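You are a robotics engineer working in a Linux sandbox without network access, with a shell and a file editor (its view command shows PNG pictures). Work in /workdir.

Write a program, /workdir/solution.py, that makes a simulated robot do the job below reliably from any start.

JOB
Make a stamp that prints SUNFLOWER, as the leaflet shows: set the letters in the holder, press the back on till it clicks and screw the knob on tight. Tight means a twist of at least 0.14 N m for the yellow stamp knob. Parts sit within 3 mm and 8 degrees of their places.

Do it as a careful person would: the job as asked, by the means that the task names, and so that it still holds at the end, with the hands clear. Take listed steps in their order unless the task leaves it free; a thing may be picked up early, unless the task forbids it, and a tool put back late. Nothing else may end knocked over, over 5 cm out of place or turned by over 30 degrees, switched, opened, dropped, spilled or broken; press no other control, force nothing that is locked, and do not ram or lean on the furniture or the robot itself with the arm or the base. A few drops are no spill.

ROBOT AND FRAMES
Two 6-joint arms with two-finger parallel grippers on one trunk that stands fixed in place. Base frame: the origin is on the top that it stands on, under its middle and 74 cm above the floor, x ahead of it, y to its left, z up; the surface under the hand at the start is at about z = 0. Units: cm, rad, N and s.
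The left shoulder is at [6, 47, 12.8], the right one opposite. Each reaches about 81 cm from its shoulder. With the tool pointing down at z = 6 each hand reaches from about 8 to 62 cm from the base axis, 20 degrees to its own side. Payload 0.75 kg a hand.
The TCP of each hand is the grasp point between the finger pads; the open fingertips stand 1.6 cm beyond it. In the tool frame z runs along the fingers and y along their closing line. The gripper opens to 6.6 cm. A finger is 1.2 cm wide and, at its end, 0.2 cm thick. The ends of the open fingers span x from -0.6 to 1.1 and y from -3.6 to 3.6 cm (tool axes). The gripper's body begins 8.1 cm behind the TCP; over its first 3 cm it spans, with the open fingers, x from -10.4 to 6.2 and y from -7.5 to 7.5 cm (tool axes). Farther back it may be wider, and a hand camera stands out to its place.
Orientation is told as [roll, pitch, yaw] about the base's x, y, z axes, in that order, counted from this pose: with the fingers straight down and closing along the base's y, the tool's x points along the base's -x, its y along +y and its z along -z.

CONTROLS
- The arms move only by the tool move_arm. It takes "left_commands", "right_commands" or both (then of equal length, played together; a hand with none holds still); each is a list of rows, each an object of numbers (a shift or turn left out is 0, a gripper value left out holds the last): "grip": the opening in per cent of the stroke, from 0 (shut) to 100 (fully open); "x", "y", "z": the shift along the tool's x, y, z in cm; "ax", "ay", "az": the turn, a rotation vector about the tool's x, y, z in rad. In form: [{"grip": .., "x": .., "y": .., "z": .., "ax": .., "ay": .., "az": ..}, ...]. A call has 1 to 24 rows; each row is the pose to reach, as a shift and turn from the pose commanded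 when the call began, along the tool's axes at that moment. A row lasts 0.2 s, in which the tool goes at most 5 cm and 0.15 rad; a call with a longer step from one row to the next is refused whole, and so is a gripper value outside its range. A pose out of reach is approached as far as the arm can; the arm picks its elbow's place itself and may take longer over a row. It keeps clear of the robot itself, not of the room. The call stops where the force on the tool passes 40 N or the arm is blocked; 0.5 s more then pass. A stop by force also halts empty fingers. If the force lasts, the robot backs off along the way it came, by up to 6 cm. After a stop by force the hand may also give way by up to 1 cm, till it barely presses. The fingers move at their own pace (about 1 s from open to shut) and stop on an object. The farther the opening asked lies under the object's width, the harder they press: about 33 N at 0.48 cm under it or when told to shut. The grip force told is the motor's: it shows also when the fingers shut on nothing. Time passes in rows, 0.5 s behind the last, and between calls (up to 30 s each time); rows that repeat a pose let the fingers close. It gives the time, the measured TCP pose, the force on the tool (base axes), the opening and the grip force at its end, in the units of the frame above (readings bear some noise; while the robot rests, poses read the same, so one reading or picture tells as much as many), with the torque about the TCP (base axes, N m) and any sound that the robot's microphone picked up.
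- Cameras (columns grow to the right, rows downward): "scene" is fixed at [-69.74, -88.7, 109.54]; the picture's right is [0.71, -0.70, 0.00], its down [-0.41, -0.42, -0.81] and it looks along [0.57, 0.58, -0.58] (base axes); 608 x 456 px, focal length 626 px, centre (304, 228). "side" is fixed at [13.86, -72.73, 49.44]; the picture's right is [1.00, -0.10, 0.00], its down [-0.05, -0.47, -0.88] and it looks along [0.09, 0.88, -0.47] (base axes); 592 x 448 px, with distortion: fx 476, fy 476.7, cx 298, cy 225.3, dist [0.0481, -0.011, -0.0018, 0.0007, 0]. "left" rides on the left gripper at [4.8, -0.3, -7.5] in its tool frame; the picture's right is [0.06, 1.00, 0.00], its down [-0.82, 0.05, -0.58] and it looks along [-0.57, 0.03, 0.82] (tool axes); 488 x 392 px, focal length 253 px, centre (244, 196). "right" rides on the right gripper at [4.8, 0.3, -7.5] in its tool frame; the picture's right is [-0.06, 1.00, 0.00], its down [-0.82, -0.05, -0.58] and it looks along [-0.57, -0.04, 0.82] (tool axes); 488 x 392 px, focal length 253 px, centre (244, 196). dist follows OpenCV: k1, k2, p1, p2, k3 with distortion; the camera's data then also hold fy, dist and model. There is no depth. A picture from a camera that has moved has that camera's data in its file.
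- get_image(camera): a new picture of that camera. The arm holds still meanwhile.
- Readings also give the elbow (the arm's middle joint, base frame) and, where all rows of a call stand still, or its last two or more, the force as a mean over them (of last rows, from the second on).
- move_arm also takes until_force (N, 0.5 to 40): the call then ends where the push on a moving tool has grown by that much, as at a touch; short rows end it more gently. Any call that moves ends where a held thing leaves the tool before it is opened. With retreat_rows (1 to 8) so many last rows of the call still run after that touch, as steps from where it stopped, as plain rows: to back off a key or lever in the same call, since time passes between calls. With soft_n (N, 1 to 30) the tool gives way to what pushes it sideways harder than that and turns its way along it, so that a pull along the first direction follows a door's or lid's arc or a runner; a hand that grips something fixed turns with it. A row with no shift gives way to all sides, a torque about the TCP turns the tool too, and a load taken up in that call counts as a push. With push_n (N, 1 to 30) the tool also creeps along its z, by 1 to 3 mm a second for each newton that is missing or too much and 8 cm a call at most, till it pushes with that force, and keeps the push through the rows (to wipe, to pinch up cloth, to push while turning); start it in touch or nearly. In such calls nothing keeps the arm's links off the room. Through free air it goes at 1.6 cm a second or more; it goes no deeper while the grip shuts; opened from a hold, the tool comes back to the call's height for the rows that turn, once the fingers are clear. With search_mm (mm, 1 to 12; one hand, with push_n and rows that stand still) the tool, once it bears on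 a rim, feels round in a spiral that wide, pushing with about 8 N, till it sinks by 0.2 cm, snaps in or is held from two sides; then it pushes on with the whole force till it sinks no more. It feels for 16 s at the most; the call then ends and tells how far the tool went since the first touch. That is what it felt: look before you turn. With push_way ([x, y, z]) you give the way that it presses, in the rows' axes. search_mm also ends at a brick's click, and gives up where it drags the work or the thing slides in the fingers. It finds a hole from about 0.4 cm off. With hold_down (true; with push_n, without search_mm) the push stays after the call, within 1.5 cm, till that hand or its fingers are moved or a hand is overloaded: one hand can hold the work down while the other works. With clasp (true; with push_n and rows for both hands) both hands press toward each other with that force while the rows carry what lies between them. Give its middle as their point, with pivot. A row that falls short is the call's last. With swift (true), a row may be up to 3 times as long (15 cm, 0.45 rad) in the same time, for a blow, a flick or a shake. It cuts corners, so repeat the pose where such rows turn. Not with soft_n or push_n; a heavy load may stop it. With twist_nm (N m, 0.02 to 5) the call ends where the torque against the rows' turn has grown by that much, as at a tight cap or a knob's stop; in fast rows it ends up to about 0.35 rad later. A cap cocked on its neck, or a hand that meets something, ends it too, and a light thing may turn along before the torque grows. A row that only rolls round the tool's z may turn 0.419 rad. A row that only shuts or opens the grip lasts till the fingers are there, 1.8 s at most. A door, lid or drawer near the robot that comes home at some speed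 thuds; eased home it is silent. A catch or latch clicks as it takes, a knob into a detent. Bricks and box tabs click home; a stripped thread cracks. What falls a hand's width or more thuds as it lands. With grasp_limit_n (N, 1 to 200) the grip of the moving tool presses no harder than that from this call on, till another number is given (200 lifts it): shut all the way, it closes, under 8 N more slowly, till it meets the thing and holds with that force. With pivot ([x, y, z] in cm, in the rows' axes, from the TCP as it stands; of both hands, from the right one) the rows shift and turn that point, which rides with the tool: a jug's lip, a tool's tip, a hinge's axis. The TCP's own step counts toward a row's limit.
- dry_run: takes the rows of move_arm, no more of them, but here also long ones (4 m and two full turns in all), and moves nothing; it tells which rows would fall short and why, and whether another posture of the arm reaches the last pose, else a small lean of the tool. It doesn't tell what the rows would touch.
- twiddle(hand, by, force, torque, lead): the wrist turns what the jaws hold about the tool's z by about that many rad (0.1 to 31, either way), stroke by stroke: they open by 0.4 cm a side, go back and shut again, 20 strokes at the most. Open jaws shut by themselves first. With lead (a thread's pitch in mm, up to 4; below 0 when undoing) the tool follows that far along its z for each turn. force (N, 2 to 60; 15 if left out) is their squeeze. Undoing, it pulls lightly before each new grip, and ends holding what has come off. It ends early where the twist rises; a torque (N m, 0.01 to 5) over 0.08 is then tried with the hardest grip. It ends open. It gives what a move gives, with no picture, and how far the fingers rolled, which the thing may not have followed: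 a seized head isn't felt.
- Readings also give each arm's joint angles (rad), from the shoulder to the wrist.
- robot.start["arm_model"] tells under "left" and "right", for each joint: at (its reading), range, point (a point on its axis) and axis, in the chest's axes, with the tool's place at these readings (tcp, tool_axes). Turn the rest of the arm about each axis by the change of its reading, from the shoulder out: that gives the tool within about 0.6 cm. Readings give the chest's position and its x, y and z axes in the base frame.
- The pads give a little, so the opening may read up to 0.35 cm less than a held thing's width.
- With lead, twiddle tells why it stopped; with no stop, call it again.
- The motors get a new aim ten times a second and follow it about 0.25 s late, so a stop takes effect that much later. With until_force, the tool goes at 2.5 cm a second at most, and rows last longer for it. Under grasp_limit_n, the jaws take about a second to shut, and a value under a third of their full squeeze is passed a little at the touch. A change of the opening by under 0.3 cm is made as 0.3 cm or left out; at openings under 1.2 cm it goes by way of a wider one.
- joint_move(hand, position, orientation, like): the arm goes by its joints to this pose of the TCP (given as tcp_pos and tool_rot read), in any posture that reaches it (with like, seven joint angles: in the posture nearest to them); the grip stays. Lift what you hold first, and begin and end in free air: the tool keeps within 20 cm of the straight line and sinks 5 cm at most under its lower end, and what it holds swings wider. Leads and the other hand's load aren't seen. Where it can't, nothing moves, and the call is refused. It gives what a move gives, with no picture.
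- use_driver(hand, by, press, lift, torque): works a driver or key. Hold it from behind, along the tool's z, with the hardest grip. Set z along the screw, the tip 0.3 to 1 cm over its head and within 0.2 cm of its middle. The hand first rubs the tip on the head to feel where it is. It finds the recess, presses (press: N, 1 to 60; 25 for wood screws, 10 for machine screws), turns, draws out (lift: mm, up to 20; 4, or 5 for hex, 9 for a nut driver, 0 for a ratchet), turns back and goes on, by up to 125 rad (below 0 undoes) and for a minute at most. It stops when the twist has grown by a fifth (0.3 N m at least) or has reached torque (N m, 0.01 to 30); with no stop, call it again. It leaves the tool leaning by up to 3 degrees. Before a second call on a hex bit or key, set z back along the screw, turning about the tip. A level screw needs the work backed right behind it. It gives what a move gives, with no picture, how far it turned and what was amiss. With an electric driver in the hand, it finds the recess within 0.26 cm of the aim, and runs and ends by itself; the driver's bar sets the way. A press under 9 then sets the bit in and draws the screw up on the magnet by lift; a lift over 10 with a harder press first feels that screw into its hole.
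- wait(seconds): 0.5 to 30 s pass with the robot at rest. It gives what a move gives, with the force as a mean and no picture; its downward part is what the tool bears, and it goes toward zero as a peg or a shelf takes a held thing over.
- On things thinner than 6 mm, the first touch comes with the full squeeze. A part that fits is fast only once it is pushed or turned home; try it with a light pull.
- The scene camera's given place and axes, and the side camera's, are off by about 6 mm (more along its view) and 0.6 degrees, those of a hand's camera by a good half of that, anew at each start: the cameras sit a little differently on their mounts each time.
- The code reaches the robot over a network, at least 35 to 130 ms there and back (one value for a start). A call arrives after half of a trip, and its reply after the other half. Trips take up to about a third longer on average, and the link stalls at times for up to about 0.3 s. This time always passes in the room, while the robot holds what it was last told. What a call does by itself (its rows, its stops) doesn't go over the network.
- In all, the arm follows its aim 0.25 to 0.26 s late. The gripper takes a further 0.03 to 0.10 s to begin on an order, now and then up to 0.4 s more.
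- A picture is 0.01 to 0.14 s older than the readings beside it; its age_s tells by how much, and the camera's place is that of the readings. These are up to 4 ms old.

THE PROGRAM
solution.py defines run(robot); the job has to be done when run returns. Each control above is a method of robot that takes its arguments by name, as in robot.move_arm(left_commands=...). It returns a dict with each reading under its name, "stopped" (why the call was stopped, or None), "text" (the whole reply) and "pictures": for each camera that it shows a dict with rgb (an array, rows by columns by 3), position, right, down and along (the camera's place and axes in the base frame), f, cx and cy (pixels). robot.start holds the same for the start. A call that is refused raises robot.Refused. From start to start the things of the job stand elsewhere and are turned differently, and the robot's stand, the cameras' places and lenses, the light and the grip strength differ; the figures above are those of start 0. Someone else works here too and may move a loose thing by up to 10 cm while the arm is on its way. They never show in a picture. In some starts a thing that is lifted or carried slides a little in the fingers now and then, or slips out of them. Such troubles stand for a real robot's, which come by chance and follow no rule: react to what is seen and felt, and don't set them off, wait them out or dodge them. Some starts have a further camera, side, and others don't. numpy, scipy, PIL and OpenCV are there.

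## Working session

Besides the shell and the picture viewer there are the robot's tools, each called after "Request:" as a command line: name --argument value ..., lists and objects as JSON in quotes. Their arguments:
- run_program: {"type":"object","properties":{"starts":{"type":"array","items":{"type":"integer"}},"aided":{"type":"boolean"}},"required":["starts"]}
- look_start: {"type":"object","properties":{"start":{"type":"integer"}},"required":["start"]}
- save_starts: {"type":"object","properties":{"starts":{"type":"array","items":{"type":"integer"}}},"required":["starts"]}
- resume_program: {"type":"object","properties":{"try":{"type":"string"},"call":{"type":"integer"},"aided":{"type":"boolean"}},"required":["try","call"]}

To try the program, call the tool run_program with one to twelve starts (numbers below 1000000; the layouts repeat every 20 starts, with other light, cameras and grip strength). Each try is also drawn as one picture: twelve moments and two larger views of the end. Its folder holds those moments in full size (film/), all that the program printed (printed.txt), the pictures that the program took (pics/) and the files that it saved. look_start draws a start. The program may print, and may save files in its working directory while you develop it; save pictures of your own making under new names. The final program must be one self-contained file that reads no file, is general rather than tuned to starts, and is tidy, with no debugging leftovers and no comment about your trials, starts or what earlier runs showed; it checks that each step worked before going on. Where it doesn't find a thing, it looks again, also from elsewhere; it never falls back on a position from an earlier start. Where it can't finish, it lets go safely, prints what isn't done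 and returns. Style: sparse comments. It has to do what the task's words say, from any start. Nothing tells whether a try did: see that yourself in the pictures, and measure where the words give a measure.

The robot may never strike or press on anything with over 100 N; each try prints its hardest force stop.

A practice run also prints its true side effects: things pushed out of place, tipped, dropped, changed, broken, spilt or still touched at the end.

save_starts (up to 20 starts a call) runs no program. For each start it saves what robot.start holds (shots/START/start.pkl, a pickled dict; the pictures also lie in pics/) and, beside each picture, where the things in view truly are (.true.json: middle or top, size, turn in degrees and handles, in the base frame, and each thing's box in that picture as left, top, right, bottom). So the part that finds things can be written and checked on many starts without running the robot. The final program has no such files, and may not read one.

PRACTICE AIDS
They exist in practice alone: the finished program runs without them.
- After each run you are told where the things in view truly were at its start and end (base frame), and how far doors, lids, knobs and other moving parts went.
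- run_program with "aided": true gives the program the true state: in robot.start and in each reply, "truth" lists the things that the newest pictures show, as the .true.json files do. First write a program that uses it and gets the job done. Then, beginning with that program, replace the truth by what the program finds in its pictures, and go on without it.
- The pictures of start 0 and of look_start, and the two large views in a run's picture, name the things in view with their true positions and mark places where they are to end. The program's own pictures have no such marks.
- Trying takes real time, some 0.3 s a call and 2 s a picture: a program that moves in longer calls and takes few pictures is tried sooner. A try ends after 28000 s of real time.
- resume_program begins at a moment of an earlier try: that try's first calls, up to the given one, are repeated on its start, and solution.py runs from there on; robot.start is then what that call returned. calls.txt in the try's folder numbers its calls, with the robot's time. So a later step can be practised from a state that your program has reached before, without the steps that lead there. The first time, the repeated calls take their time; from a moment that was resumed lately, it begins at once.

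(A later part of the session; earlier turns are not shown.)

```bash
cd /workdir; ls; ls src tmp runs; wc -l src/*; cat src/a_geom.py src/b_shapes.py src/c_models.py
```

```text
pics
runs
shots
solution.py
src
start0
tmp
runs:
002_start0
003_start0
003_start14
003_start17
004_start14
005_start0
006_start0
007_start0
008_start0
008_start7
009_start0
009_start7
010_start0
011_start0
012_start0
013_start0
014_start0
015_start0
016_start0
017_start0

src:
a_geom.py
b_shapes.py
c_models.py
d_vision.py
e_arm.py
f_find.py

tmp:
DIM.pkl
a.png
b.png
ba.py
base.py
build.py
c.png
c1.py
c2.py
c3.py
c4.py
chk.py
coll.py
cr.py
d.png
dev.py
f1.pkl
f1.py
f2.py
fg.py
fr.py
fr2.py
fr3.py
glyphs.pkl
id.py
id2.py
id3.py
k1.py
k2.py
lab.py
lay.py
loc.pkl
m1.py
ml.py
model0.py
mont.py
o1.txt
o2.2.txt
o3.txt
ov.py
ov2.py
p1.py
p2.py
p3.py
p4.py
pnp.py
rect.py
starts.pkl
t1.py
t2.py
t3.py
t4.py
t5.py
t6.py
tm.py
tri.py
up.py
x1.py
x2.py
x3.py
x4.py
x5.py
x6.py
x7.py
  117 src/a_geom.py
  106 src/b_shapes.py
  111 src/c_models.py
  243 src/d_vision.py
  178 src/e_arm.py
  207 src/f_find.py
  962 total
"""Assembles the SUNFLOWER word stamp. Units: cm, rad, N, s."""
import functools
import itertools
from collections import namedtuple

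import cv2
import numpy as np
from numpy.linalg import norm
from scipy.spatial import ConvexHull
from scipy.spatial.transform import Rotation

DEG = np.pi / 180
EX, EY, EZ = np.eye(3)


# ---------------------------------------------------------------- geometry

def turn(v):
    return cv2.Rodrigues(np.asarray(v, float))[0]


def rotvec(R):
    return Rotation.from_matrix(R).as_rotvec()


def pose(p=(0, 0, 0), R=None):
    T = np.eye(4)
    T[:3, 3] = p
    if R is not None:
        T[:3, :3] = R
    return T


def spin(v):
    return pose(R=turn(v))


def inv(T):
    return pose(-T[:3, :3].T @ T[:3, 3], T[:3, :3].T)


def apply(T, X):
    return np.asarray(X, float) @ T[:3, :3].T + T[:3, 3]


def nudge(T, d):
    """T shifted and turned by the six numbers d, along its own axes."""
    return T @ pose(d[:3], turn(d[3:]))


def gap(A, B):
    """The six numbers that nudge A into B."""
    D = inv(A) @ B
    return np.r_[D[:3, 3], rotvec(D[:3, :3])]


def raised(T, dz):
    return pose((0, 0, dz)) @ T


def unit(v):
    return v / np.maximum(norm(v, axis=-1, keepdims=True), 1e-12)


def wrap(a):
    return (a + np.pi) % (2 * np.pi) - np.pi


def heading(T):
    return np.arctan2(T[1, 0], T[0, 0])


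def flat(x, y, z, yaw):
    return pose((x, y, z), turn(yaw * EZ))


DOWN = np.diag([-1.0, 1.0, -1.0])


# -------------------------------------------------------------- kinematics

UPPER_ARM = np.array([5.955, 0.0, 30.0])
FOREARM, HAND = 30.0, 19.98
JOINT_AXES = (EZ, EY, EY, EZ, EY, EZ)
JOINT_LINKS = (0 * EZ, UPPER_ARM, FOREARM * EZ, 0 * EZ, 0 * EZ, HAND * EZ)
JOINT_LOW = np.array([-3.05, -1.81, 0.035, -3.05, -1.83, -3.05])
JOINT_HIGH = np.array([3.05, 1.22, 3.1, 3.05, 2.199, 3.05])


def chain(q):
    """Joint points, joint axes and tool pose, from the shoulder."""
    p, R, points, axes = np.zeros(3), np.eye(3), [], []
    for angle, axis, link in zip(q, JOINT_AXES, JOINT_LINKS):
        points.append(p)
        axes.append(R @ axis)
        R = R @ turn(angle * axis)
        p = p + R @ link
    return np.array(points), np.array(axes), pose(p, R)


def forward(q):
    return chain(q)[2]


def inverse(T):
    """Joint angles for a tool pose given from the shoulder, or None."""
    w = T[:3, 3] - HAND * T[:3, 2]
    upper, bend = norm(UPPER_ARM), np.arctan2(UPPER_ARM[0], UPPER_ARM[2])
    c = (w @ w - upper ** 2 - FOREARM ** 2) / (2 * upper * FOREARM)
    if abs(c) >= 1:
        return None
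    elbow = np.arccos(c)
    waist = np.arctan2(w[1], w[0])
    lift = np.arctan2(norm(w[:2]), w[2]) - np.arctan2(FOREARM * np.sin(elbow), upper + FOREARM * c)
    W = (turn(waist * EZ) @ turn((lift + elbow) * EY)).T @ T[:3, :3]
    return np.array([waist, lift - bend, elbow + bend, np.arctan2(W[1, 2], W[0, 2]),
                     np.arccos(np.clip(W[2, 2], -1, 1)), np.arctan2(W[2, 1], -W[2, 0])])


# ------------------------------------------------------------------ shapes

MAT, WOOD, DARK, WHITE, YELLOW, RED, BROWN, ANY = range(8)


def corners(x, y, z):
    return np.array(list(itertools.product(x, y, z)), float)


def block(cx, cy, sx, sy, z0, z1):
    return corners((cx - sx / 2, cx + sx / 2), (cy - sy / 2, cy + sy / 2), (z0, z1))


def lathe(cx, cy, profile, sides=16):
    a = np.arange(sides) * 2 * np.pi / sides
    return np.array([(cx + r * np.cos(t), cy + r * np.sin(t), z) for r, z in profile for t in a])


def spread(a, b, step):
    n = max(1, int(norm(b - a) / step))
    return a + (b - a) * ((np.arange(n) + 0.5) / n)[:, None]


class Shape:
    """Convex solids (vertices, stuff), with points strewn along their edges and printed lines."""

    def __init__(self, solids, lines=(), step=0.08):
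        self.solids = solids
        self.stuff = np.array([stuff for _, stuff in solids])
        self.vertices = np.vstack([v for v, _ in solids])
        self.middle = (self.vertices.min(0) + self.vertices.max(0)) / 2
        self.radius = norm(self.vertices - self.middle, axis=1).max()
        self.centres = np.array([(v.min(0) + v.max(0)) / 2 for v, _ in solids])
        self.radii = np.array([norm(v - c, axis=1).max() for (v, _), c in zip(solids, self.centres)])
        faces, edges = [], [(np.array(a, float), np.array(b, float), EZ, EZ, -1) for a, b in lines]
        for i, (v, _) in enumerate(solids):
            hull = ConvexHull(v)
            eq = hull.equations
            faces.append(eq[np.unique(eq.round(5) + 0.0, axis=0, return_index=True)[1]])
            for f, others in enumerate(hull.neighbors):
                for g in others:
                    if f < g and eq[f, :3] @ eq[g, :3] < 0.9999:
                        a, b = np.intersect1d(hull.simplices[f], hull.simplices[g])
                        edges.append((v[a], v[b], eq[f, :3], eq[g, :3], i))
        most = max(map(len, faces))
        self.planes = np.array([np.r_[f, np.repeat(f[:1], most - len(f), 0)] for f in faces])
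        rows = []
        for a, b, n1, n2, owner in edges:
            p = spread(a, b, step if norm(b - a) < 100 else 200)
            to_end = np.minimum(norm(p - a, axis=1), norm(p - b, axis=1))
            if owner >= 0 and len(faces[owner]) > 12:
                to_end[:] = 9
            rows.append(np.c_[p, to_end, np.tile(np.r_[(b - a) / len(p), n1, n2, owner], (len(p), 1))])
        rows = np.vstack(rows)
        self.points, self.to_end, self.steps = rows[:, :3], rows[:, 3], rows[:, 4:7]
        self.n1, self.n2, self.owner = rows[:, 7:10], rows[:, 10:13], rows[:, 13].astype(int)

    def cast(self, origin, rays):
        """First hits of rays: which rays, their depth, the solid and the face's normal."""
        c = self.centres - origin
        along = unit(rays) @ c.T
        ray, solid = np.nonzero((c * c).sum(1) - np.maximum(along, 0) ** 2 < self.radii ** 2)
        height = (self.planes[..., :3] @ origin + self.planes[..., 3])[solid]
        slope = np.einsum('npk,nk->np', self.planes[solid, :, :3], rays[ray])
        t = -height / np.where(slope == 0, 1e-12, slope)
        enter = np.where(slope < 0, t, -np.inf)
        face, depth = enter.argmax(1), enter.max(1)
        hit = np.nonzero((depth > 0) & (depth < np.where(slope >= 0, t, np.inf).min(1)))[0]
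        hit = hit[np.argsort(depth[hit])]
        hit = hit[np.unique(ray[hit], return_index=True)[1]]
        return ray[hit], depth[hit], solid[hit], self.planes[solid[hit], face[hit], :3]

    def distance(self, points):
        """A lower bound of each point's distance from the shape, negative inside it."""
        out = norm(points[:, None] - self.centres, axis=2) - self.radii
        i, s = np.nonzero(out < 3)
        inside = np.einsum('npk,nk->np', self.planes[s, :, :3], points[i]) + self.planes[s, :, 3]
        out[i, s] = np.maximum(out[i, s], inside.max(1))
        return out.min(1)


class Thing:
    """A shape at the pose T. A resting one is known to stand or lie flat on its support."""

    def __init__(self, shape, T, resting=True):
        self.shape, self.T, self.resting = shape, T, resting
        self.doubt = np.zeros((6, 6))
        self.ink = np.zeros((len(GLYPHS), 4))
        self.share = 0.0

    def middle(self):
        return apply(self.T, self.shape.middle)

    def drift(self, shift, angle):
        """Covariance of a nudge that leaves the thing on its support."""
        R = np.kron(np.eye(2), self.T[:3, :3])
        held = 0.03 if self.resting else 0.5
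        return R.T @ np.diag(np.r_[shift, shift, held * shift, np.array([held, held, 1]) * angle * DEG] ** 2) @ R

    def reading(self):
        """The peg's letter, and by how much the letter and its way round beat the next best."""
        best = self.ink.max(1).argmax()
        return (list(GLYPHS)[best], self.ink[best, 0] - np.delete(self.ink, best, 0).max(),
                self.ink[best, 0] - self.ink[best, 1:].max())


# ------------------------------------------------------------------ models
# All places are in the board's frame: origin on the table under its middle, axes like the robot's.

WORD = 'SUNFLOWER'
MAT_TOP = 0.89
BOARD_SIZE = (32.0, 72.0)
HOLDER_HOME = pose((-7.5, 0, 0))
SLOT_Y = [1.75 * (4 - i) for i in range(len(WORD))]
SLOT_WIDTH, RIM_Z, POST_Z, PIN_Z, PIN_Y = 1.56, 3.51, 5.52, 6.53, 9.2
PEG_WIDTH, PEG_LENGTH, NECK_LENGTH = 1.49, 4.3, 0.91
BACK_WIDTH, BACK_THICKNESS, STUD_TOP, KNOB_HEIGHT, KNOB_WIDTH = 2.56, 1.2, 2.1, 3.5, 3.18
RACKS = list(itertools.product((-10, -3), (-21.5, 21.5)))
RACK_HOLES, RACK_Z, REST_Z, SEATED_Z = (-4.5, 0, 4.5), 2.0, 1.68, 1.2


def arc(x, y, rx, ry, start, end):
    return [(x + rx * np.cos(a), y + ry * np.sin(a)) for a in np.linspace(start, end, 16) * DEG]


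GLYPHS = {
    'S': [arc(0, 0.52, 0.8, 0.52, 15, 265) + arc(0, -0.52, 0.87, 0.53, 85, -170)],
    'U': [[(-0.82, 1.05)] + arc(0, -0.3, 0.82, 0.75, 180, 360) + [(0.82, 1.05)]],
    'N': [[(-0.82, -1.05), (-0.82, 1.05), (-0.7, 1.05), (0.7, -1.05), (0.82, -1.05), (0.82, 1.05)]],
    'F': [[(-0.6, -1.05), (-0.6, 1), (0.85, 1)], [(-0.6, -0.1), (0.8, -0.1)]],
    'L': [[(-0.6, 1.05), (-0.6, -1), (0.85, -1)]],
    'O': [arc(0, 0, 1, 1.05, 0, 180) + arc(0, 0, 1, 1.05, 180, 360)],
    'W': [[(-1.38, 1.05), (-0.75, -1.05), (0, 1), (0.75, -1.05), (1.38, 1.05)]],
    'E': [[(0.8, 1), (-0.72, 1), (-0.72, -1), (0.85, -1)], [(-0.72, 0), (0.7, 0)]],
    'R': [[(-0.85, -1.05), (-0.85, 1)] + arc(0.2, 0.44, 0.62, 0.56, 90, -90) + [(-0.85, -0.12)],
          [(0.2, -0.15), (0.88, -1.05)]],
    'A': [[(-0.92, -1.05), (-0.08, 1.03), (0.08, 1.03), (0.92, -1.05)], [(-0.6, -0.42), (0.6, -0.42)]],
    'D': [[(-0.82, -1), (-0.82, 1)] + arc(0, 0, 0.92, 1, 90, -90) + [(-0.82, -1)]],
    'Y': [[(-0.82, 1.05), (0, -0.15), (0.82, 1.05)], [(0, -0.15), (0, -1.05)]],
}


def comb(x, y, width, length, holes, hole, z, stuff):
    """A bar along y with square holes through it."""
    solids = [(corners((x + s * hole / 2, x + s * width / 2), (y - length / 2, y + length / 2), z), stuff)
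              for s in (-1, 1)]
    ys = [-length / 2] + [h + s * hole / 2 for h in sorted(holes) for s in (-1, 1)] + [length / 2]
    return solids + [(corners((x - hole / 2, x + hole / 2), (y + a, y + b), z), stuff)
                     for a, b in zip(ys[::2], ys[1::2])]


def make_board():
    solids = [(block(0, 0, 400, 400, -1, 0), WOOD), (block(0, 0, *BOARD_SIZE, 0, MAT_TOP - 0.1), WOOD),
              (block(0, 0, *BOARD_SIZE, MAT_TOP - 0.1, MAT_TOP), MAT)]
    for x, y in RACKS:
        solids += comb(x, y, 2.8, 12.6, RACK_HOLES, 1.26, (MAT_TOP, RACK_Z), BROWN)
    solids += [(block(3, y, 0.8, 2, MAT_TOP, REST_Z), WOOD) for y in (-2.5, 10.5)]
    for s in (-1, 1):
        solids.append((corners((-9.6, -5.4), (s * 10.06, s * 11), (MAT_TOP, 2.68)), WOOD))
        solids += [(corners(x, (s * 8.2, s * 10.06), (MAT_TOP, 2.68)), WOOD) for x in ((-9.6, -8.86), (-6.14, -5.4))]
    grid = ([((x, -34, 0.9), (x, 34, 0.9)) for x in range(-14, 15, 2)]
            + [((-14, y, 0.9), (14, y, 0.9)) for y in range(-34, 35, 2)])
    return Shape(solids, grid, step=0.12)


def make_holder():
    solids = comb(0, 0, 2.6, 16.86, SLOT_Y, SLOT_WIDTH, (1.72, RIM_Z), DARK)
    for s in (-1, 1):
        solids.append((corners((-1.3, 1.3), (s * 8.43, s * 10), (1.72, POST_Z)), DARK))
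        solids.append((lathe(0, s * PIN_Y, [(0.33, POST_Z), (0.33, PIN_Z - 0.2), (0.15, PIN_Z)], 12), ANY))
    return Shape(solids)


def make_finger(s):
    """A finger in the tool's frame when the grip is shut; s is its side."""
    blade = np.array([(0.79, 0, 1.6), (0.79, 0.2, 1.6), (-0.18, 0, 1.58), (-0.18, 0.2, 1.58),
                      (1.92, 0.6, -4.0), (1.92, 2.64, -4.0), (-2.62, 0.68, -5.1), (-2.62, 2.9, -5.1)])
    root = corners((-3, 2.3), (0.6, 3.3), (-4.25, -8.1))
    return Shape([(blade * [1, s, 1], DARK), (root * [1, s, 1], ANY)])


def finger_outline(s):
    lines = (((0.85, 0.32, 1.32), (1.81, 2.4, -3.44)), ((-0.3, 0.03, 1.25), (-2.38, 0.61, -4.43)),
             ((0.6, 0, 1.596), (0.0, 0, 1.584)))
    return [np.array(line) * [1, s, 1] for line in lines]


BOARD, HOLDER = make_board(), make_holder()
PEG = Shape([(block(0, 0, PEG_WIDTH, PEG_WIDTH, NECK_LENGTH, PEG_LENGTH - 0.01), WOOD),
             (block(0, 0, PEG_WIDTH, PEG_WIDTH, PEG_LENGTH - 0.01, PEG_LENGTH), WHITE),
             (block(0, 0, 1.1, 1.1, 0.21, NECK_LENGTH), WOOD), (block(0, 0, 1.08, 1.08, 0, 0.21), RED)])
BACK = Shape([(block(0, 0, BACK_WIDTH, 19.98, 0, BACK_THICKNESS), BROWN),
              (lathe(0, 0, [(0.25, BACK_THICKNESS), (0.25, STUD_TOP - 0.2), (0.19, STUD_TOP)], 12), YELLOW)])
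KNOB = Shape([(lathe(0, 0, [(1.59, 1.76), (1.59, 3.0), (1.25, 3.4), (0.5, KNOB_HEIGHT)], 24), YELLOW),
              (lathe(0, 0, [(0.9, 0), (0.9, 1.76)], 24), ANY)])
FINGERS = {s: make_finger(s) for s in (-1, 1)}
PALM = Shape([(corners(*box), DARK) for box in (
    ((-2.6, 2.6), (-7.5, 7.5), (-11.5, -8.1)), ((2.6, 6.2), (-1.5, 1.5), (-10, -6.8)),
    ((-11, -2.6), (-2.6, 2.6), (-14, -8.6)), ((-3.5, 3.5), (-3.5, 3.5), (-24, -11.5)))], step=1.5)
LEAFLET = Shape([(np.vstack([corners((17.1, 37), (-21.5, 21.5), [0]), corners([32.4], (-21.5, 21.5), [27])]), ANY)], step=9)
TRUNK = Shape([(lathe(0, 0, [(5.6, 0), (5.6, 5.5), (4, 11)]), ANY),
               (np.vstack([lathe(-1.3, 0, [(2.2, 10)]), lathe(-17, 0, [(2.2, 60)])]), ANY)], step=9)


def fingers_at(tool, width):
    return [Thing(shape, tool @ pose((0, s * width / 2, 0))) for s, shape in FINGERS.items()]


def ground(p):
    return MAT_TOP * (abs(p[..., :2]) < np.array(BOARD_SIZE) / 2).all(-1)


def in_rack(p):
    holes = np.array([(x, y + dy) for x, y in RACKS for dy in RACK_HOLES])
    return norm(p[..., None, :2] - holes, axis=-1).min(-1) < 0.5
```

```bash
cd /workdir; cat src/d_vision.py src/e_arm.py
```

```text
# ------------------------------------------------------------------ vision

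GAMMA = 2.4
MAT_HUE = np.array([-0.54, 0, 0.03], np.float32)


def ramp(v, low, high):
    return np.clip((v - low) / (high - low), 0, 1)


def sample(image, uv):
    points = uv.reshape(-1, 2).astype(np.float32)
    padded = np.zeros((len(points) // 1024 + 1, 1024, 2), np.float32)
    padded.reshape(-1, 2)[:len(points)] = points
    out = cv2.remap(image, padded, None, cv2.INTER_LINEAR, borderMode=cv2.BORDER_REPLICATE)
    return out.reshape((-1,) + image.shape[2:])[:len(points)].reshape(uv.shape[:-1] + image.shape[2:])


class View:
    """A picture, its camera's pose T and, per pixel, how well the colour suits each stuff."""

    def __init__(self, picture):
        axes = np.c_[picture['right'], picture['down'], picture['along']]
        self.told = pose(picture['position'], Rotation.from_matrix(axes).as_matrix())
        self.T = self.told
        self.f, self.centre = picture['f'], np.array([picture['cx'], picture['cy']]) - 0.5
        self.size = np.array(picture['rgb'].shape[1::-1])
        self.light = cv2.GaussianBlur(picture['rgb'].astype(np.float32) ** GAMMA, (0, 0), 0.6)
        self.rgb = self.light ** (1 / GAMMA)
        self.fingers = []
        colour = np.log(self.rgb + 8)
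        teal = colour[::3, ::3][colour[::3, ::3, 1] - colour[::3, ::3, 0] > 0.35]
        if len(teal) > 500:
            colour -= np.clip(np.median(teal - teal[:, 1:2], 0) - MAT_HUE, -0.07, 0.07) * 0.7
        self.colour = colour
        red, green, blue = colour.transpose(2, 0, 1)
        mat = ramp(green - red, 0.2, 0.42)
        warm = ramp(red - blue, 0.1, 0.3) * ramp(red - green, -0.12, -0.02)
        grey = (1 - ramp(red - blue, 0.2, 0.4)) * (1 - mat)
        dark = np.maximum(grey * (1 - ramp(green, 4.8, 5.2)), 1 - ramp(green, 3.5, 4.0))
        white = grey * (0.4 + 0.6 * ramp(green, 4.3, 5.0))
        yellow = ramp(green - blue, 0.55, 0.85)
        rubber = np.maximum(ramp(red - green, 0.3, 0.55), 0.7 * (1 - mat) * (1 - ramp(green, 3.8, 4.4)))
        brown = warm * (0.3 + 0.7 * ramp(red - green - 0.4 * (red - blue), -0.02, 0.04))
        self.halves = np.dstack([mat, warm, dark, white]), np.dstack([yellow, rubber, brown, np.full_like(mat, 0.7)])
        self.suits = np.dstack(self.halves)

    def suit(self, uv):
        return np.concatenate([sample(half, uv) for half in self.halves], -1)

    def project(self, X):
        c = apply(inv(self.T), X)
        return c[..., :2] / np.maximum(c[..., 2:], 0.1) * self.f + self.centre, c[..., 2]

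    def rays(self, uv):
        d = (np.asarray(uv, float) - self.centre) / self.f
        return np.concatenate([d, np.ones(d.shape[:-1] + (1,))], -1) @ self.T[:3, :3].T

    def at_height(self, uv, z):
        d = self.rays(uv)
        return self.T[:3, 3] + d * (z - self.T[2, 3]) / np.minimum(d[..., 2:], -1e-3)

    def inside(self, uv, margin=3):
        return ((uv > margin) & (uv < self.size - 1 - margin)).all(-1)

    def hand(self):
        return [Thing(f.shape, self.T @ f.T) for f in self.fingers]

    def cast(self, uv, things):
        """What the pixels show: depth, index of the thing (-1 for none), stuff and normal."""
        rays = self.rays(uv)
        depth, which = np.full(len(uv), 1e3), np.full(len(uv), -1)
        stuff, normal = np.full(len(uv), ANY), np.zeros((len(uv), 3))
        for i, thing in enumerate(things):
            R = thing.T[:3, :3]
            ray, d, solid, n = thing.shape.cast(apply(inv(thing.T), self.T[:3, 3]), rays @ R)
            near = d < depth[ray]
            ray = ray[near]
            depth[ray], which[ray] = d[near], i
            stuff[ray], normal[ray] = thing.shape.stuff[solid[near]], n[near] @ R.T
        return depth, which, stuff, normal


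Edges = namedtuple('Edges', 'points across sides lit line')
Marks = namedtuple('Marks', 'points across uv weight')


def pick(rows, keep):
    return type(rows)(*(column[keep] for column in rows))


def visible_edges(view, thing, scene, spacing=5.0):
    """Points of the thing at which the picture should show an edge, and what lies on either side."""
    s = thing.shape
    X = apply(thing.T, s.points)
    uv, depth = view.project(X)
    eye = apply(inv(thing.T), view.T[:3, 3]) - s.points
    front1, front2 = (eye * s.n1).sum(1) > 0, (eye * s.n2).sum(1) > 0
    sharp = (s.n1 * s.n2).sum(1) < 0.7
    keep = np.nonzero((depth > 1) & view.inside(uv, 4)
                      & ((front1 != front2) | front1 & (sharp | (s.owner < 0))))[0]
    run = view.project(X[keep] + s.steps[keep] @ thing.T[:3, :3].T)[0] - uv[keep]
    length = norm(run, axis=1)
    line = s.owner[keep] < 0
    count = np.cumsum(length / np.where(line, 2.5 * spacing, spacing)).astype(int)
    chosen = (np.diff(count, prepend=0) > 0) & (s.to_end[keep] * length / norm(s.steps[keep], axis=1) > 2)
    keep, line, across = keep[chosen], line[chosen], unit(run[chosen])[:, ::-1] * [1, -1]
    uv, depth = uv[keep], depth[keep]
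    things = [thing] + [t for t in scene if t is not thing] + view.hand()
    probes = uv[:, None] + np.array([-2.5, -0.3, 0.3, 2.5])[:, None] * across[:, None]
    d, which, stuff, normal = (a.reshape((len(uv), 4) + a.shape[1:])
                               for a in view.cast(probes.reshape(-1, 2), things))
    slack = 0.05 + 0.012 * depth
    free = (d[:, 1:3].min(1) > depth - slack) & (d.min(1) > depth - 8 * slack)
    own = ((which[:, 1:3] == 0) & (abs(d[:, 1:3] - depth[:, None]) < slack[:, None])).any(1)
    bent = (normal[:, 1] * normal[:, 2]).sum(1) < 0.8
    change = stuff[:, 1] != stuff[:, 2]
    clean = (stuff[:, 0] == stuff[:, 1]) & (stuff[:, 2] == stuff[:, 3])
    clean |= (stuff[:, :3] == (WOOD, WOOD, RED)).all(1) | (stuff[:, 1:] == (RED, WOOD, WOOD)).all(1)
    clean &= change | ((normal[:, ::2] * normal[:, 1::2]).sum(2).min(1) > 0.8)
    apart = abs(d[:, 1] - d[:, 2]) > 0.5
    ok = free & own & clean & np.where(line, (stuff == MAT).all(1), change | bent | apart)
    lit = np.where(change, 0, normal[:, 2, 2] - normal[:, 1, 2])
    return pick(Edges(s.points[keep], across, stuff[:, 1:3], lit, line), ok)


def find_marks(view, thing, edges, reach):
    """Searches the picture across each expected edge, up to reach pixels to either side."""
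    uv = view.project(apply(thing.T, edges.points))[0]
    offsets = np.arange(-2 * np.ceil(reach) - 5, 2 * np.ceil(reach) + 6) / 2
    grid = uv[:, None] + offsets[:, None] * edges.across[:, None]
    side = edges.across[:, ::-1] * [1, -1] * np.where(edges.line, 2.4, 0.8)[:, None]
    linear = np.mean([sample(view.light, grid + k * side[:, None]) for k in range(-2, 3)], 0)
    profile = linear ** (1 / GAMMA)
    suits = view.suit(grid)
    rows = np.arange(len(uv))
    rise = profile[:, 6:-2] - profile[:, 2:-6]
    light = profile.mean(2)
    ridge = 3 * (light[:, 4:-4] - np.maximum(light[:, 8:], light[:, :-8]) / 2
                 - (light[:, 8:] + light[:, :-8]) / 4)
    strength = np.where(edges.line[:, None], ridge, norm(rise, axis=2))
    fit = (0.1 + suits[rows, :-8, edges.sides[:, 0]]) * (0.1 + suits[rows, 8:, edges.sides[:, 1]]) / 1.21
    fit *= np.where(edges.lit[:, None] * rise.sum(2) < -0.3 * norm(rise, axis=2), 0.35, 1)
    left, mid, right = strength[:, :-2], strength[:, 1:-1], strength[:, 2:]
    scale = np.where(edges.line, 8, 25)[:, None]
    quality = np.where((mid >= left) & (mid > right) & (mid > 4), fit[:, 1:-1] * mid / (abs(mid) + scale), 0)
    quality *= view.inside(grid[:, 5:-5], 2)
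    best = (quality * np.exp(-0.5 * (offsets[5:-5] / reach) ** 2)).argmax(1)
    # Blur is symmetric in linear light only, so the exact place is taken there.
    step = np.einsum('nok,nk->no', linear[:, 4:] - linear[:, :-4], rise[rows, best + 1])
    peak = np.where(edges.line[:, None], np.pad(ridge, ((0, 0), (2, 2)), 'edge'), step)
    top = best + 2 + np.argmax([peak[rows, best + k] for k in (2, 3, 4)], 0)
    a, b, c = (peak[rows, top + k] for k in (-1, 0, 1))
    shift = offsets[2:-2][top] + 0.25 * np.clip((a - c) / np.minimum(a - 2 * b + c, -1e-6), -1, 1)
    return Marks(edges.points, edges.across, uv + shift[:, None] * edges.across, quality[rows, best])


def misfit(view, thing, marks):
    """Pixel residuals of the marks and their derivatives by nudges of the camera and of the thing."""
    D = inv(view.T) @ thing.T
    c = apply(D, marks.points)
    xy = c[:, :2] / c[:, 2:]
    residual = ((xy * view.f + view.centre - marks.uv) * marks.across).sum(1)
    g = np.c_[marks.across, -(marks.across * xy).sum(1)] * view.f / c[:, 2:]
    h = g @ D[:3, :3]
    return residual, -np.c_[g, np.cross(c, g)], np.c_[h, np.cross(marks.points, h)]


def trust(residual, marks, width):
    return marks.weight * np.maximum(1 - (residual / width) ** 2, 0) ** 2


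def sigmas(shift, angle):
    return np.diag(1 / np.r_[np.broadcast_to(shift, 3), np.broadcast_to(angle, 3) * DEG] ** 2)


PIXEL_SIGMA = 0.8


def align(movers, sightings, reaches):
    """Fits the poses of views and things to the edges in the pictures.

    movers: (view or thing, prior pose, prior information). sightings: (view, thing, scene).
    Returns the information on the movers and, per sighting, the share of edges found and their number.
    """
    slot = {id(m[0]): slice(6 * i, 6 * i + 6) for i, m in enumerate(movers)}
    for reach in reaches:
        found = []
        for view, thing, scene in sightings:
            edges = visible_edges(view, thing, scene, 5.0 if thing.shape.radii.max() > 5 else 3.0)
            if reach > 6:
                edges = pick(edges, edges.sides[:, 0] != edges.sides[:, 1])
            found.append(find_marks(view, thing, edges, reach))
        for width in np.geomspace(1.5 * reach, max(1.2, 0.4 * reach), 5):
            H, b, shares = np.zeros((6 * len(movers),) * 2), np.zeros(6 * len(movers)), []
            for mover, prior, info in movers:
                s = slot[id(mover)]
                H[s, s] += info
                b[s] += info @ gap(mover.T, prior)
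            for (view, thing, _), marks in zip(sightings, found):
                residual, *derivatives = misfit(view, thing, marks)
                J = np.zeros((len(residual), len(b)))
                for owner, derivative in zip((view, thing), derivatives):
                    if id(owner) in slot:
                        J[:, slot[id(owner)]] = derivative
                w = trust(residual, marks, width) / max(PIXEL_SIGMA, 0.25 * width) ** 2
                H += J.T * w @ J
                b -= J.T @ (w * residual)
                good = (marks.weight > 0.1) & (abs(residual) < 1)
                shares.append((good.sum() / max(len(good), 1), good.sum()))
            step = np.linalg.solve(H, b)
            for mover, _, _ in movers:
                mover.T = nudge(mover.T, step[slot[id(mover)]])
    return H, np.array(shares)


def search_pose(view, board, covariance, rng):
    """Coarse camera pose: the one, drawn around view.T, at which the mat's outline and colour fit best."""
    x, y = np.meshgrid(np.arange(-40, 40, 0.5), np.arange(-60, 60, 0.5))
    eye = view.T[:3, 3]
    ray, _, solid, _ = board.shape.cast(eye, np.c_[x.ravel(), y.ravel(), np.full(x.size, MAT_TOP)] - eye)
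    chart = np.zeros(x.size, np.float32)
    chart[ray] = board.shape.stuff[solid] == MAT
    uv = rng.uniform(0, view.size - 1, (3000, 2))
    uv = uv[view.cast(uv, view.hand())[1] < 0]
    seen = sample(view.suits[..., MAT].copy(), uv)
    weight = 1 - 0.6 * sample(view.suits[..., DARK].copy(), uv)
    local = view.rays(uv) @ view.T[:3, :3]
    mean, spread_, prior = np.zeros(6), covariance, np.linalg.inv(covariance)
    for blur in (3, 3, 2, 2, 1.5, 1.5, 1, 1, 1, 1):
        smooth = cv2.GaussianBlur(chart.reshape(x.shape), (0, 0), blur)
        draws = rng.multivariate_normal(mean, spread_, 500)
        poses = np.array([nudge(view.T, d) for d in draws])
        rays = local @ poses[:, :3, :3].transpose(0, 2, 1)
        t = (MAT_TOP - poses[:, None, 2, 3:]) / np.minimum(rays[..., 2:], -1e-2)
        expected = sample(smooth, (poses[:, None, :2, 3] + rays[..., :2] * t + [40, 60]).clip(0, 300) * 2)
        cost = (expected - seen) ** 2 @ weight + 0.5 * np.einsum('ni,ij,nj->n', draws, prior, draws)
        best = draws[np.argsort(cost)[:40]]
        spread_ = 0.7 * np.cov(best.T) + 0.3 * spread_
        mean = best.mean(0)
    return nudge(view.T, mean)


# -------------------------------------------------------------------- arms

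STROKE = 6.6
JOINT_STEP = np.array([0.07, 0.06, 0.09, 0.12, 0.12, 0.13])


def fit_mount(view, width):
    """The camera's pose in the tool's frame, from the outlines of the fingers."""
    points, runs = [], []
    for s in FINGERS:
        for a, b in finger_outline(s):
            p = spread(a, b, 0.2) + (0, s * width / 2, 0)
            points.append(p)
            runs.append(p + 0.01 * (b - a))
    points, runs = np.vstack(points), np.vstack(runs)
    prior, info, hand = view.T, sigmas(0.35, 0.35), Thing(None, np.eye(4))
    uv = view.project(points)[0]
    across = unit(view.project(runs)[0] - uv)[:, ::-1] * [1, -1]
    across[view.cast(uv + 1.5 * across, fingers_at(np.eye(4), width))[1] >= 0] *= -1
    shifts = corners(np.arange(-12, 13) / 10, np.arange(-12, 13) / 10, np.arange(-6, 7) / 4)
    uv = view.project(points - shifts[:, None] @ prior[:3, :3].T)[0]
    dark = cv2.GaussianBlur(view.suits[..., DARK] - 0.3 * view.rgb.mean(2) / 100, (0, 0), 1.5)
    score = (sample(dark, uv - 3 * across) - sample(dark, uv + 3 * across)).clip(-0.5, 0.5).sum(1)
    view.T = prior @ pose(shifts[np.argmax(score - 2 * (shifts ** 2).sum(1))])
    n = len(points)
    edges = Edges(points, across, np.tile((DARK, ANY), (n, 1)), np.ones(n), np.zeros(n, bool))
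    for reach in (5, 3, 2, 2):
        marks = find_marks(view, hand, pick(edges, view.inside(view.project(points)[0], 6)), reach)
        for band in np.geomspace(1.5 * reach, 0.5 * reach, 5):
            residual, J, _ = misfit(view, hand, marks)
            w = trust(residual, marks, band)
            view.T = nudge(view.T, np.linalg.solve(J.T * w @ J + info, info @ gap(view.T, prior) - J.T @ (w * residual)))
    return view.T


class Arm:
    """One arm. Poses are true ones in the board's frame; the readings' errors are learnt from pictures."""

    def __init__(self, robot, side, base):
        self.robot, self.side = robot, side
        self.sign = 1 if side == 'left' else -1
        self.shoulder = pose((6, 47 * self.sign, 12.8))
        self.stand = base @ self.shoulder
        self.errors = np.zeros(9)
        self.doubt = np.diag(np.r_[[0.025] * 3, [0.05] * 3, 1.5, 1.5, 0.3] ** 2)
        self.rest = np.zeros(6)
        self.drag = np.zeros((6, 2))
        self.drag_doubt = np.array([np.diag(v) ** 2.0 for v in ((1, 1), (8, 5), (4, 2), (1, 1), (2, 1), (1, 1))])
        self.read(robot.start)
        self.aim = self.shoulder @ forward(self.q)
        self.goal = self.q
        self.load = None
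        view = View(robot.start['pictures'][side])
        view.T = inv(self.aim) @ view.told
        self.mount = fit_mount(view, self.width)

    def read(self, reply):
        """Takes the joint readings, sharpened by the finer reading of the TCP."""
        s = -self.sign
        q = np.array(reply[self.side + '_joint angles'])[[0, 1, 3, 4, 5, 6]] * [s, 1, 1, s, 1, s]
        points, axes, T = chain(q)
        J = np.cross(axes, T[:3, 3] - points).T
        miss = reply[self.side + '_tcp_pos'] - self.shoulder[:3, 3] - T[:3, 3]
        self.q = q + J.T @ np.linalg.solve(J @ J.T + 25 ** 2 * np.eye(3), miss)
        self.width, self.reply = reply[self.side + '_width'], reply

    def modelled(self, q, errors):
        return pose(errors[6:]) @ self.stand @ forward(q + errors[:6])

    def tool(self, q=None):
        return nudge(self.modelled(self.q if q is None else q, self.errors), self.rest)

    def joints(self, T, margin=0.06):
        """The readings at which the tool is at T, or None if it is out of easy reach."""
        q = inverse(inv(self.stand) @ pose(-self.errors[6:]) @ T @ inv(nudge(np.eye(4), self.rest)))
        if q is None:
            return None
        q -= self.errors[:6]
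        easy = (q > JOINT_LOW + margin).all() and (q < JOINT_HIGH - margin).all()
        return q if easy and q[2] > 0.4 + margin and q[4] > 0.2 else None

    def learn(self, camera, predicted, J, covariance):
        gain = self.doubt @ J.T @ np.linalg.inv(covariance)
        self.errors = self.errors + gain @ gap(predicted, camera)
        self.doubt = self.doubt - gain @ J @ self.doubt
        self.rest = gap(self.modelled(self.q, self.errors), camera @ inv(self.mount))

    def expected_camera(self):
        """The camera's pose, its derivative by the errors and its covariance."""
        T = self.modelled(self.q, self.errors) @ self.mount
        J = np.array([gap(T, self.modelled(self.q, self.errors + 1e-5 * e) @ self.mount) for e in np.eye(9)]).T / 1e-5
        return T, J, J @ self.doubt @ J.T + np.linalg.inv(sigmas(0.12, 0.3))

    def lead(self, q, way):
        """The order that brings the joints to q against sag and friction, moving in the given directions."""
        far = norm(forward(q)[:2, 3]) - 45
        sag = np.array([0, 20 + 0.65 * far, 6.7, 0, -0.5, 0])
        friction = np.array([3.2, 20 + 0.33 * far, 7.5, 2.5, 3.3, 4])
        return q + (way * (friction + self.drag[:, 1]) - sag - self.drag[:, 0]) / 1000

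    def learn_drag(self, start, q):
        for j in np.nonzero(abs(q - start) > 0.03)[0]:
            h, doubt = np.array([1, -np.sign(q[j] - start[j])]), self.drag_doubt[j]
            gain = doubt @ h / (h @ doubt @ h + 4)
            self.drag[j] += gain * np.clip(1000 * (self.q[j] - q[j]), -12, 12)
            doubt += 0.03 * np.eye(2) - np.outer(gain, h @ doubt)

    def send(self, aims, grip=None, **options):
        """Moves through poses given as the robot reads them."""
        poses, last = [], self.aim
        for T in aims:
            d = gap(last, T)
            n = int(max(norm(d[:3]) / 4.8, norm(d[3:]) / 0.145)) + 1
            poses += [nudge(last, d * (i + 1) / n) for i in range(n)]
            last = T
        for i in range(0, len(poses), 24):
            rows = [dict(zip(('x', 'y', 'z', 'ax', 'ay', 'az'), gap(self.aim, T).tolist())) for T in poses[i:i + 24]]
            if grip is not None:
                rows[0]['grip'] = float(np.clip(100 * grip / STROKE, 0, 100))
            self.read(self.robot.move_arm(**{self.side + '_commands': rows}, **options))
            self.aim = poses[i + len(rows) - 1]
            if 'commanded pose is now' in self.reply['text']:
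                self.aim = self.shoulder @ forward(self.q)
            if self.reply['stopped']:
                return False
        return True

    def follow(self, path, grip=None, hold=0, extra=0):
        """Moves through joint readings, leading each joint by its friction."""
        orders, last = [], self.q
        for q in path:
            way = np.clip((q - last) / 0.0015, -1, 1)
            if not orders and len(path) > 1:
                orders.append(self.lead(last, way))
            orders.append(self.lead(q, way) + extra)
            last = np.where(abs(way) == 1, q, last)
        self.goal = path[-1]
        return self.send([self.shoulder @ forward(q) for q in orders + orders[-1:] * hold], grip)

    def jump(self, q):
        """Goes to q by an absolute order, after which the commanded pose is known exactly."""
        aim = self.shoulder @ forward(self.lead(q, np.sign(q - self.q)))
        self.read(self.robot.joint_move(hand=self.side, position=aim[:3, 3].tolist(),
                                        orientation=Rotation.from_matrix(aim[:3, :3] @ DOWN).as_euler('xyz').tolist()))
        self.aim, self.goal = aim, q

    def swing(self, q, grip=None):
        n = int(np.max(abs(q - self.q) / JOINT_STEP)) + 1
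        start = self.q
        done = self.follow([start + (q - start) * t for t in eased(n)], grip)
        if done:
            self.learn_drag(start, q)
        return done

    def line(self, T, step=1.5, grip=None, hold=0):
        start = self.tool()
        d = gap(start, T)
        n = int(max(norm(d[:3]) / step, norm(d[3:]) / 0.1)) + 1
        path = [self.joints(nudge(start, d * t), 0) for t in eased(n)]
        return all(q is not None for q in path) and self.follow(path, grip, hold)

    def settle(self, T, across=0.06, upward=0.15, tries=4):
        q, extra = self.joints(T, 0), np.zeros(6)
        for _ in range(tries):
            miss = T[:3, 3] - self.tool()[:3, 3]
            if q is None or norm(miss[:2]) < across and abs(miss[2]) < upward:
                break
            wanted = q - self.q
            self.follow([q], extra=extra * (extra * wanted > 0))
            extra = np.clip(0.6 * (q - self.q), -0.005, 0.005) * (wanted * (q - self.q) > 0) * [0, 1, 1, 0, 0, 0]


def eased(n):
    """Fractions of a way in about n steps, the first and last ones shorter."""
    steps = np.r_[0.5, np.ones(n - 1), 0.5, 0.25] if n > 1 else np.array([2.0, 1.0])
    return np.cumsum(steps) / steps.sum()
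```

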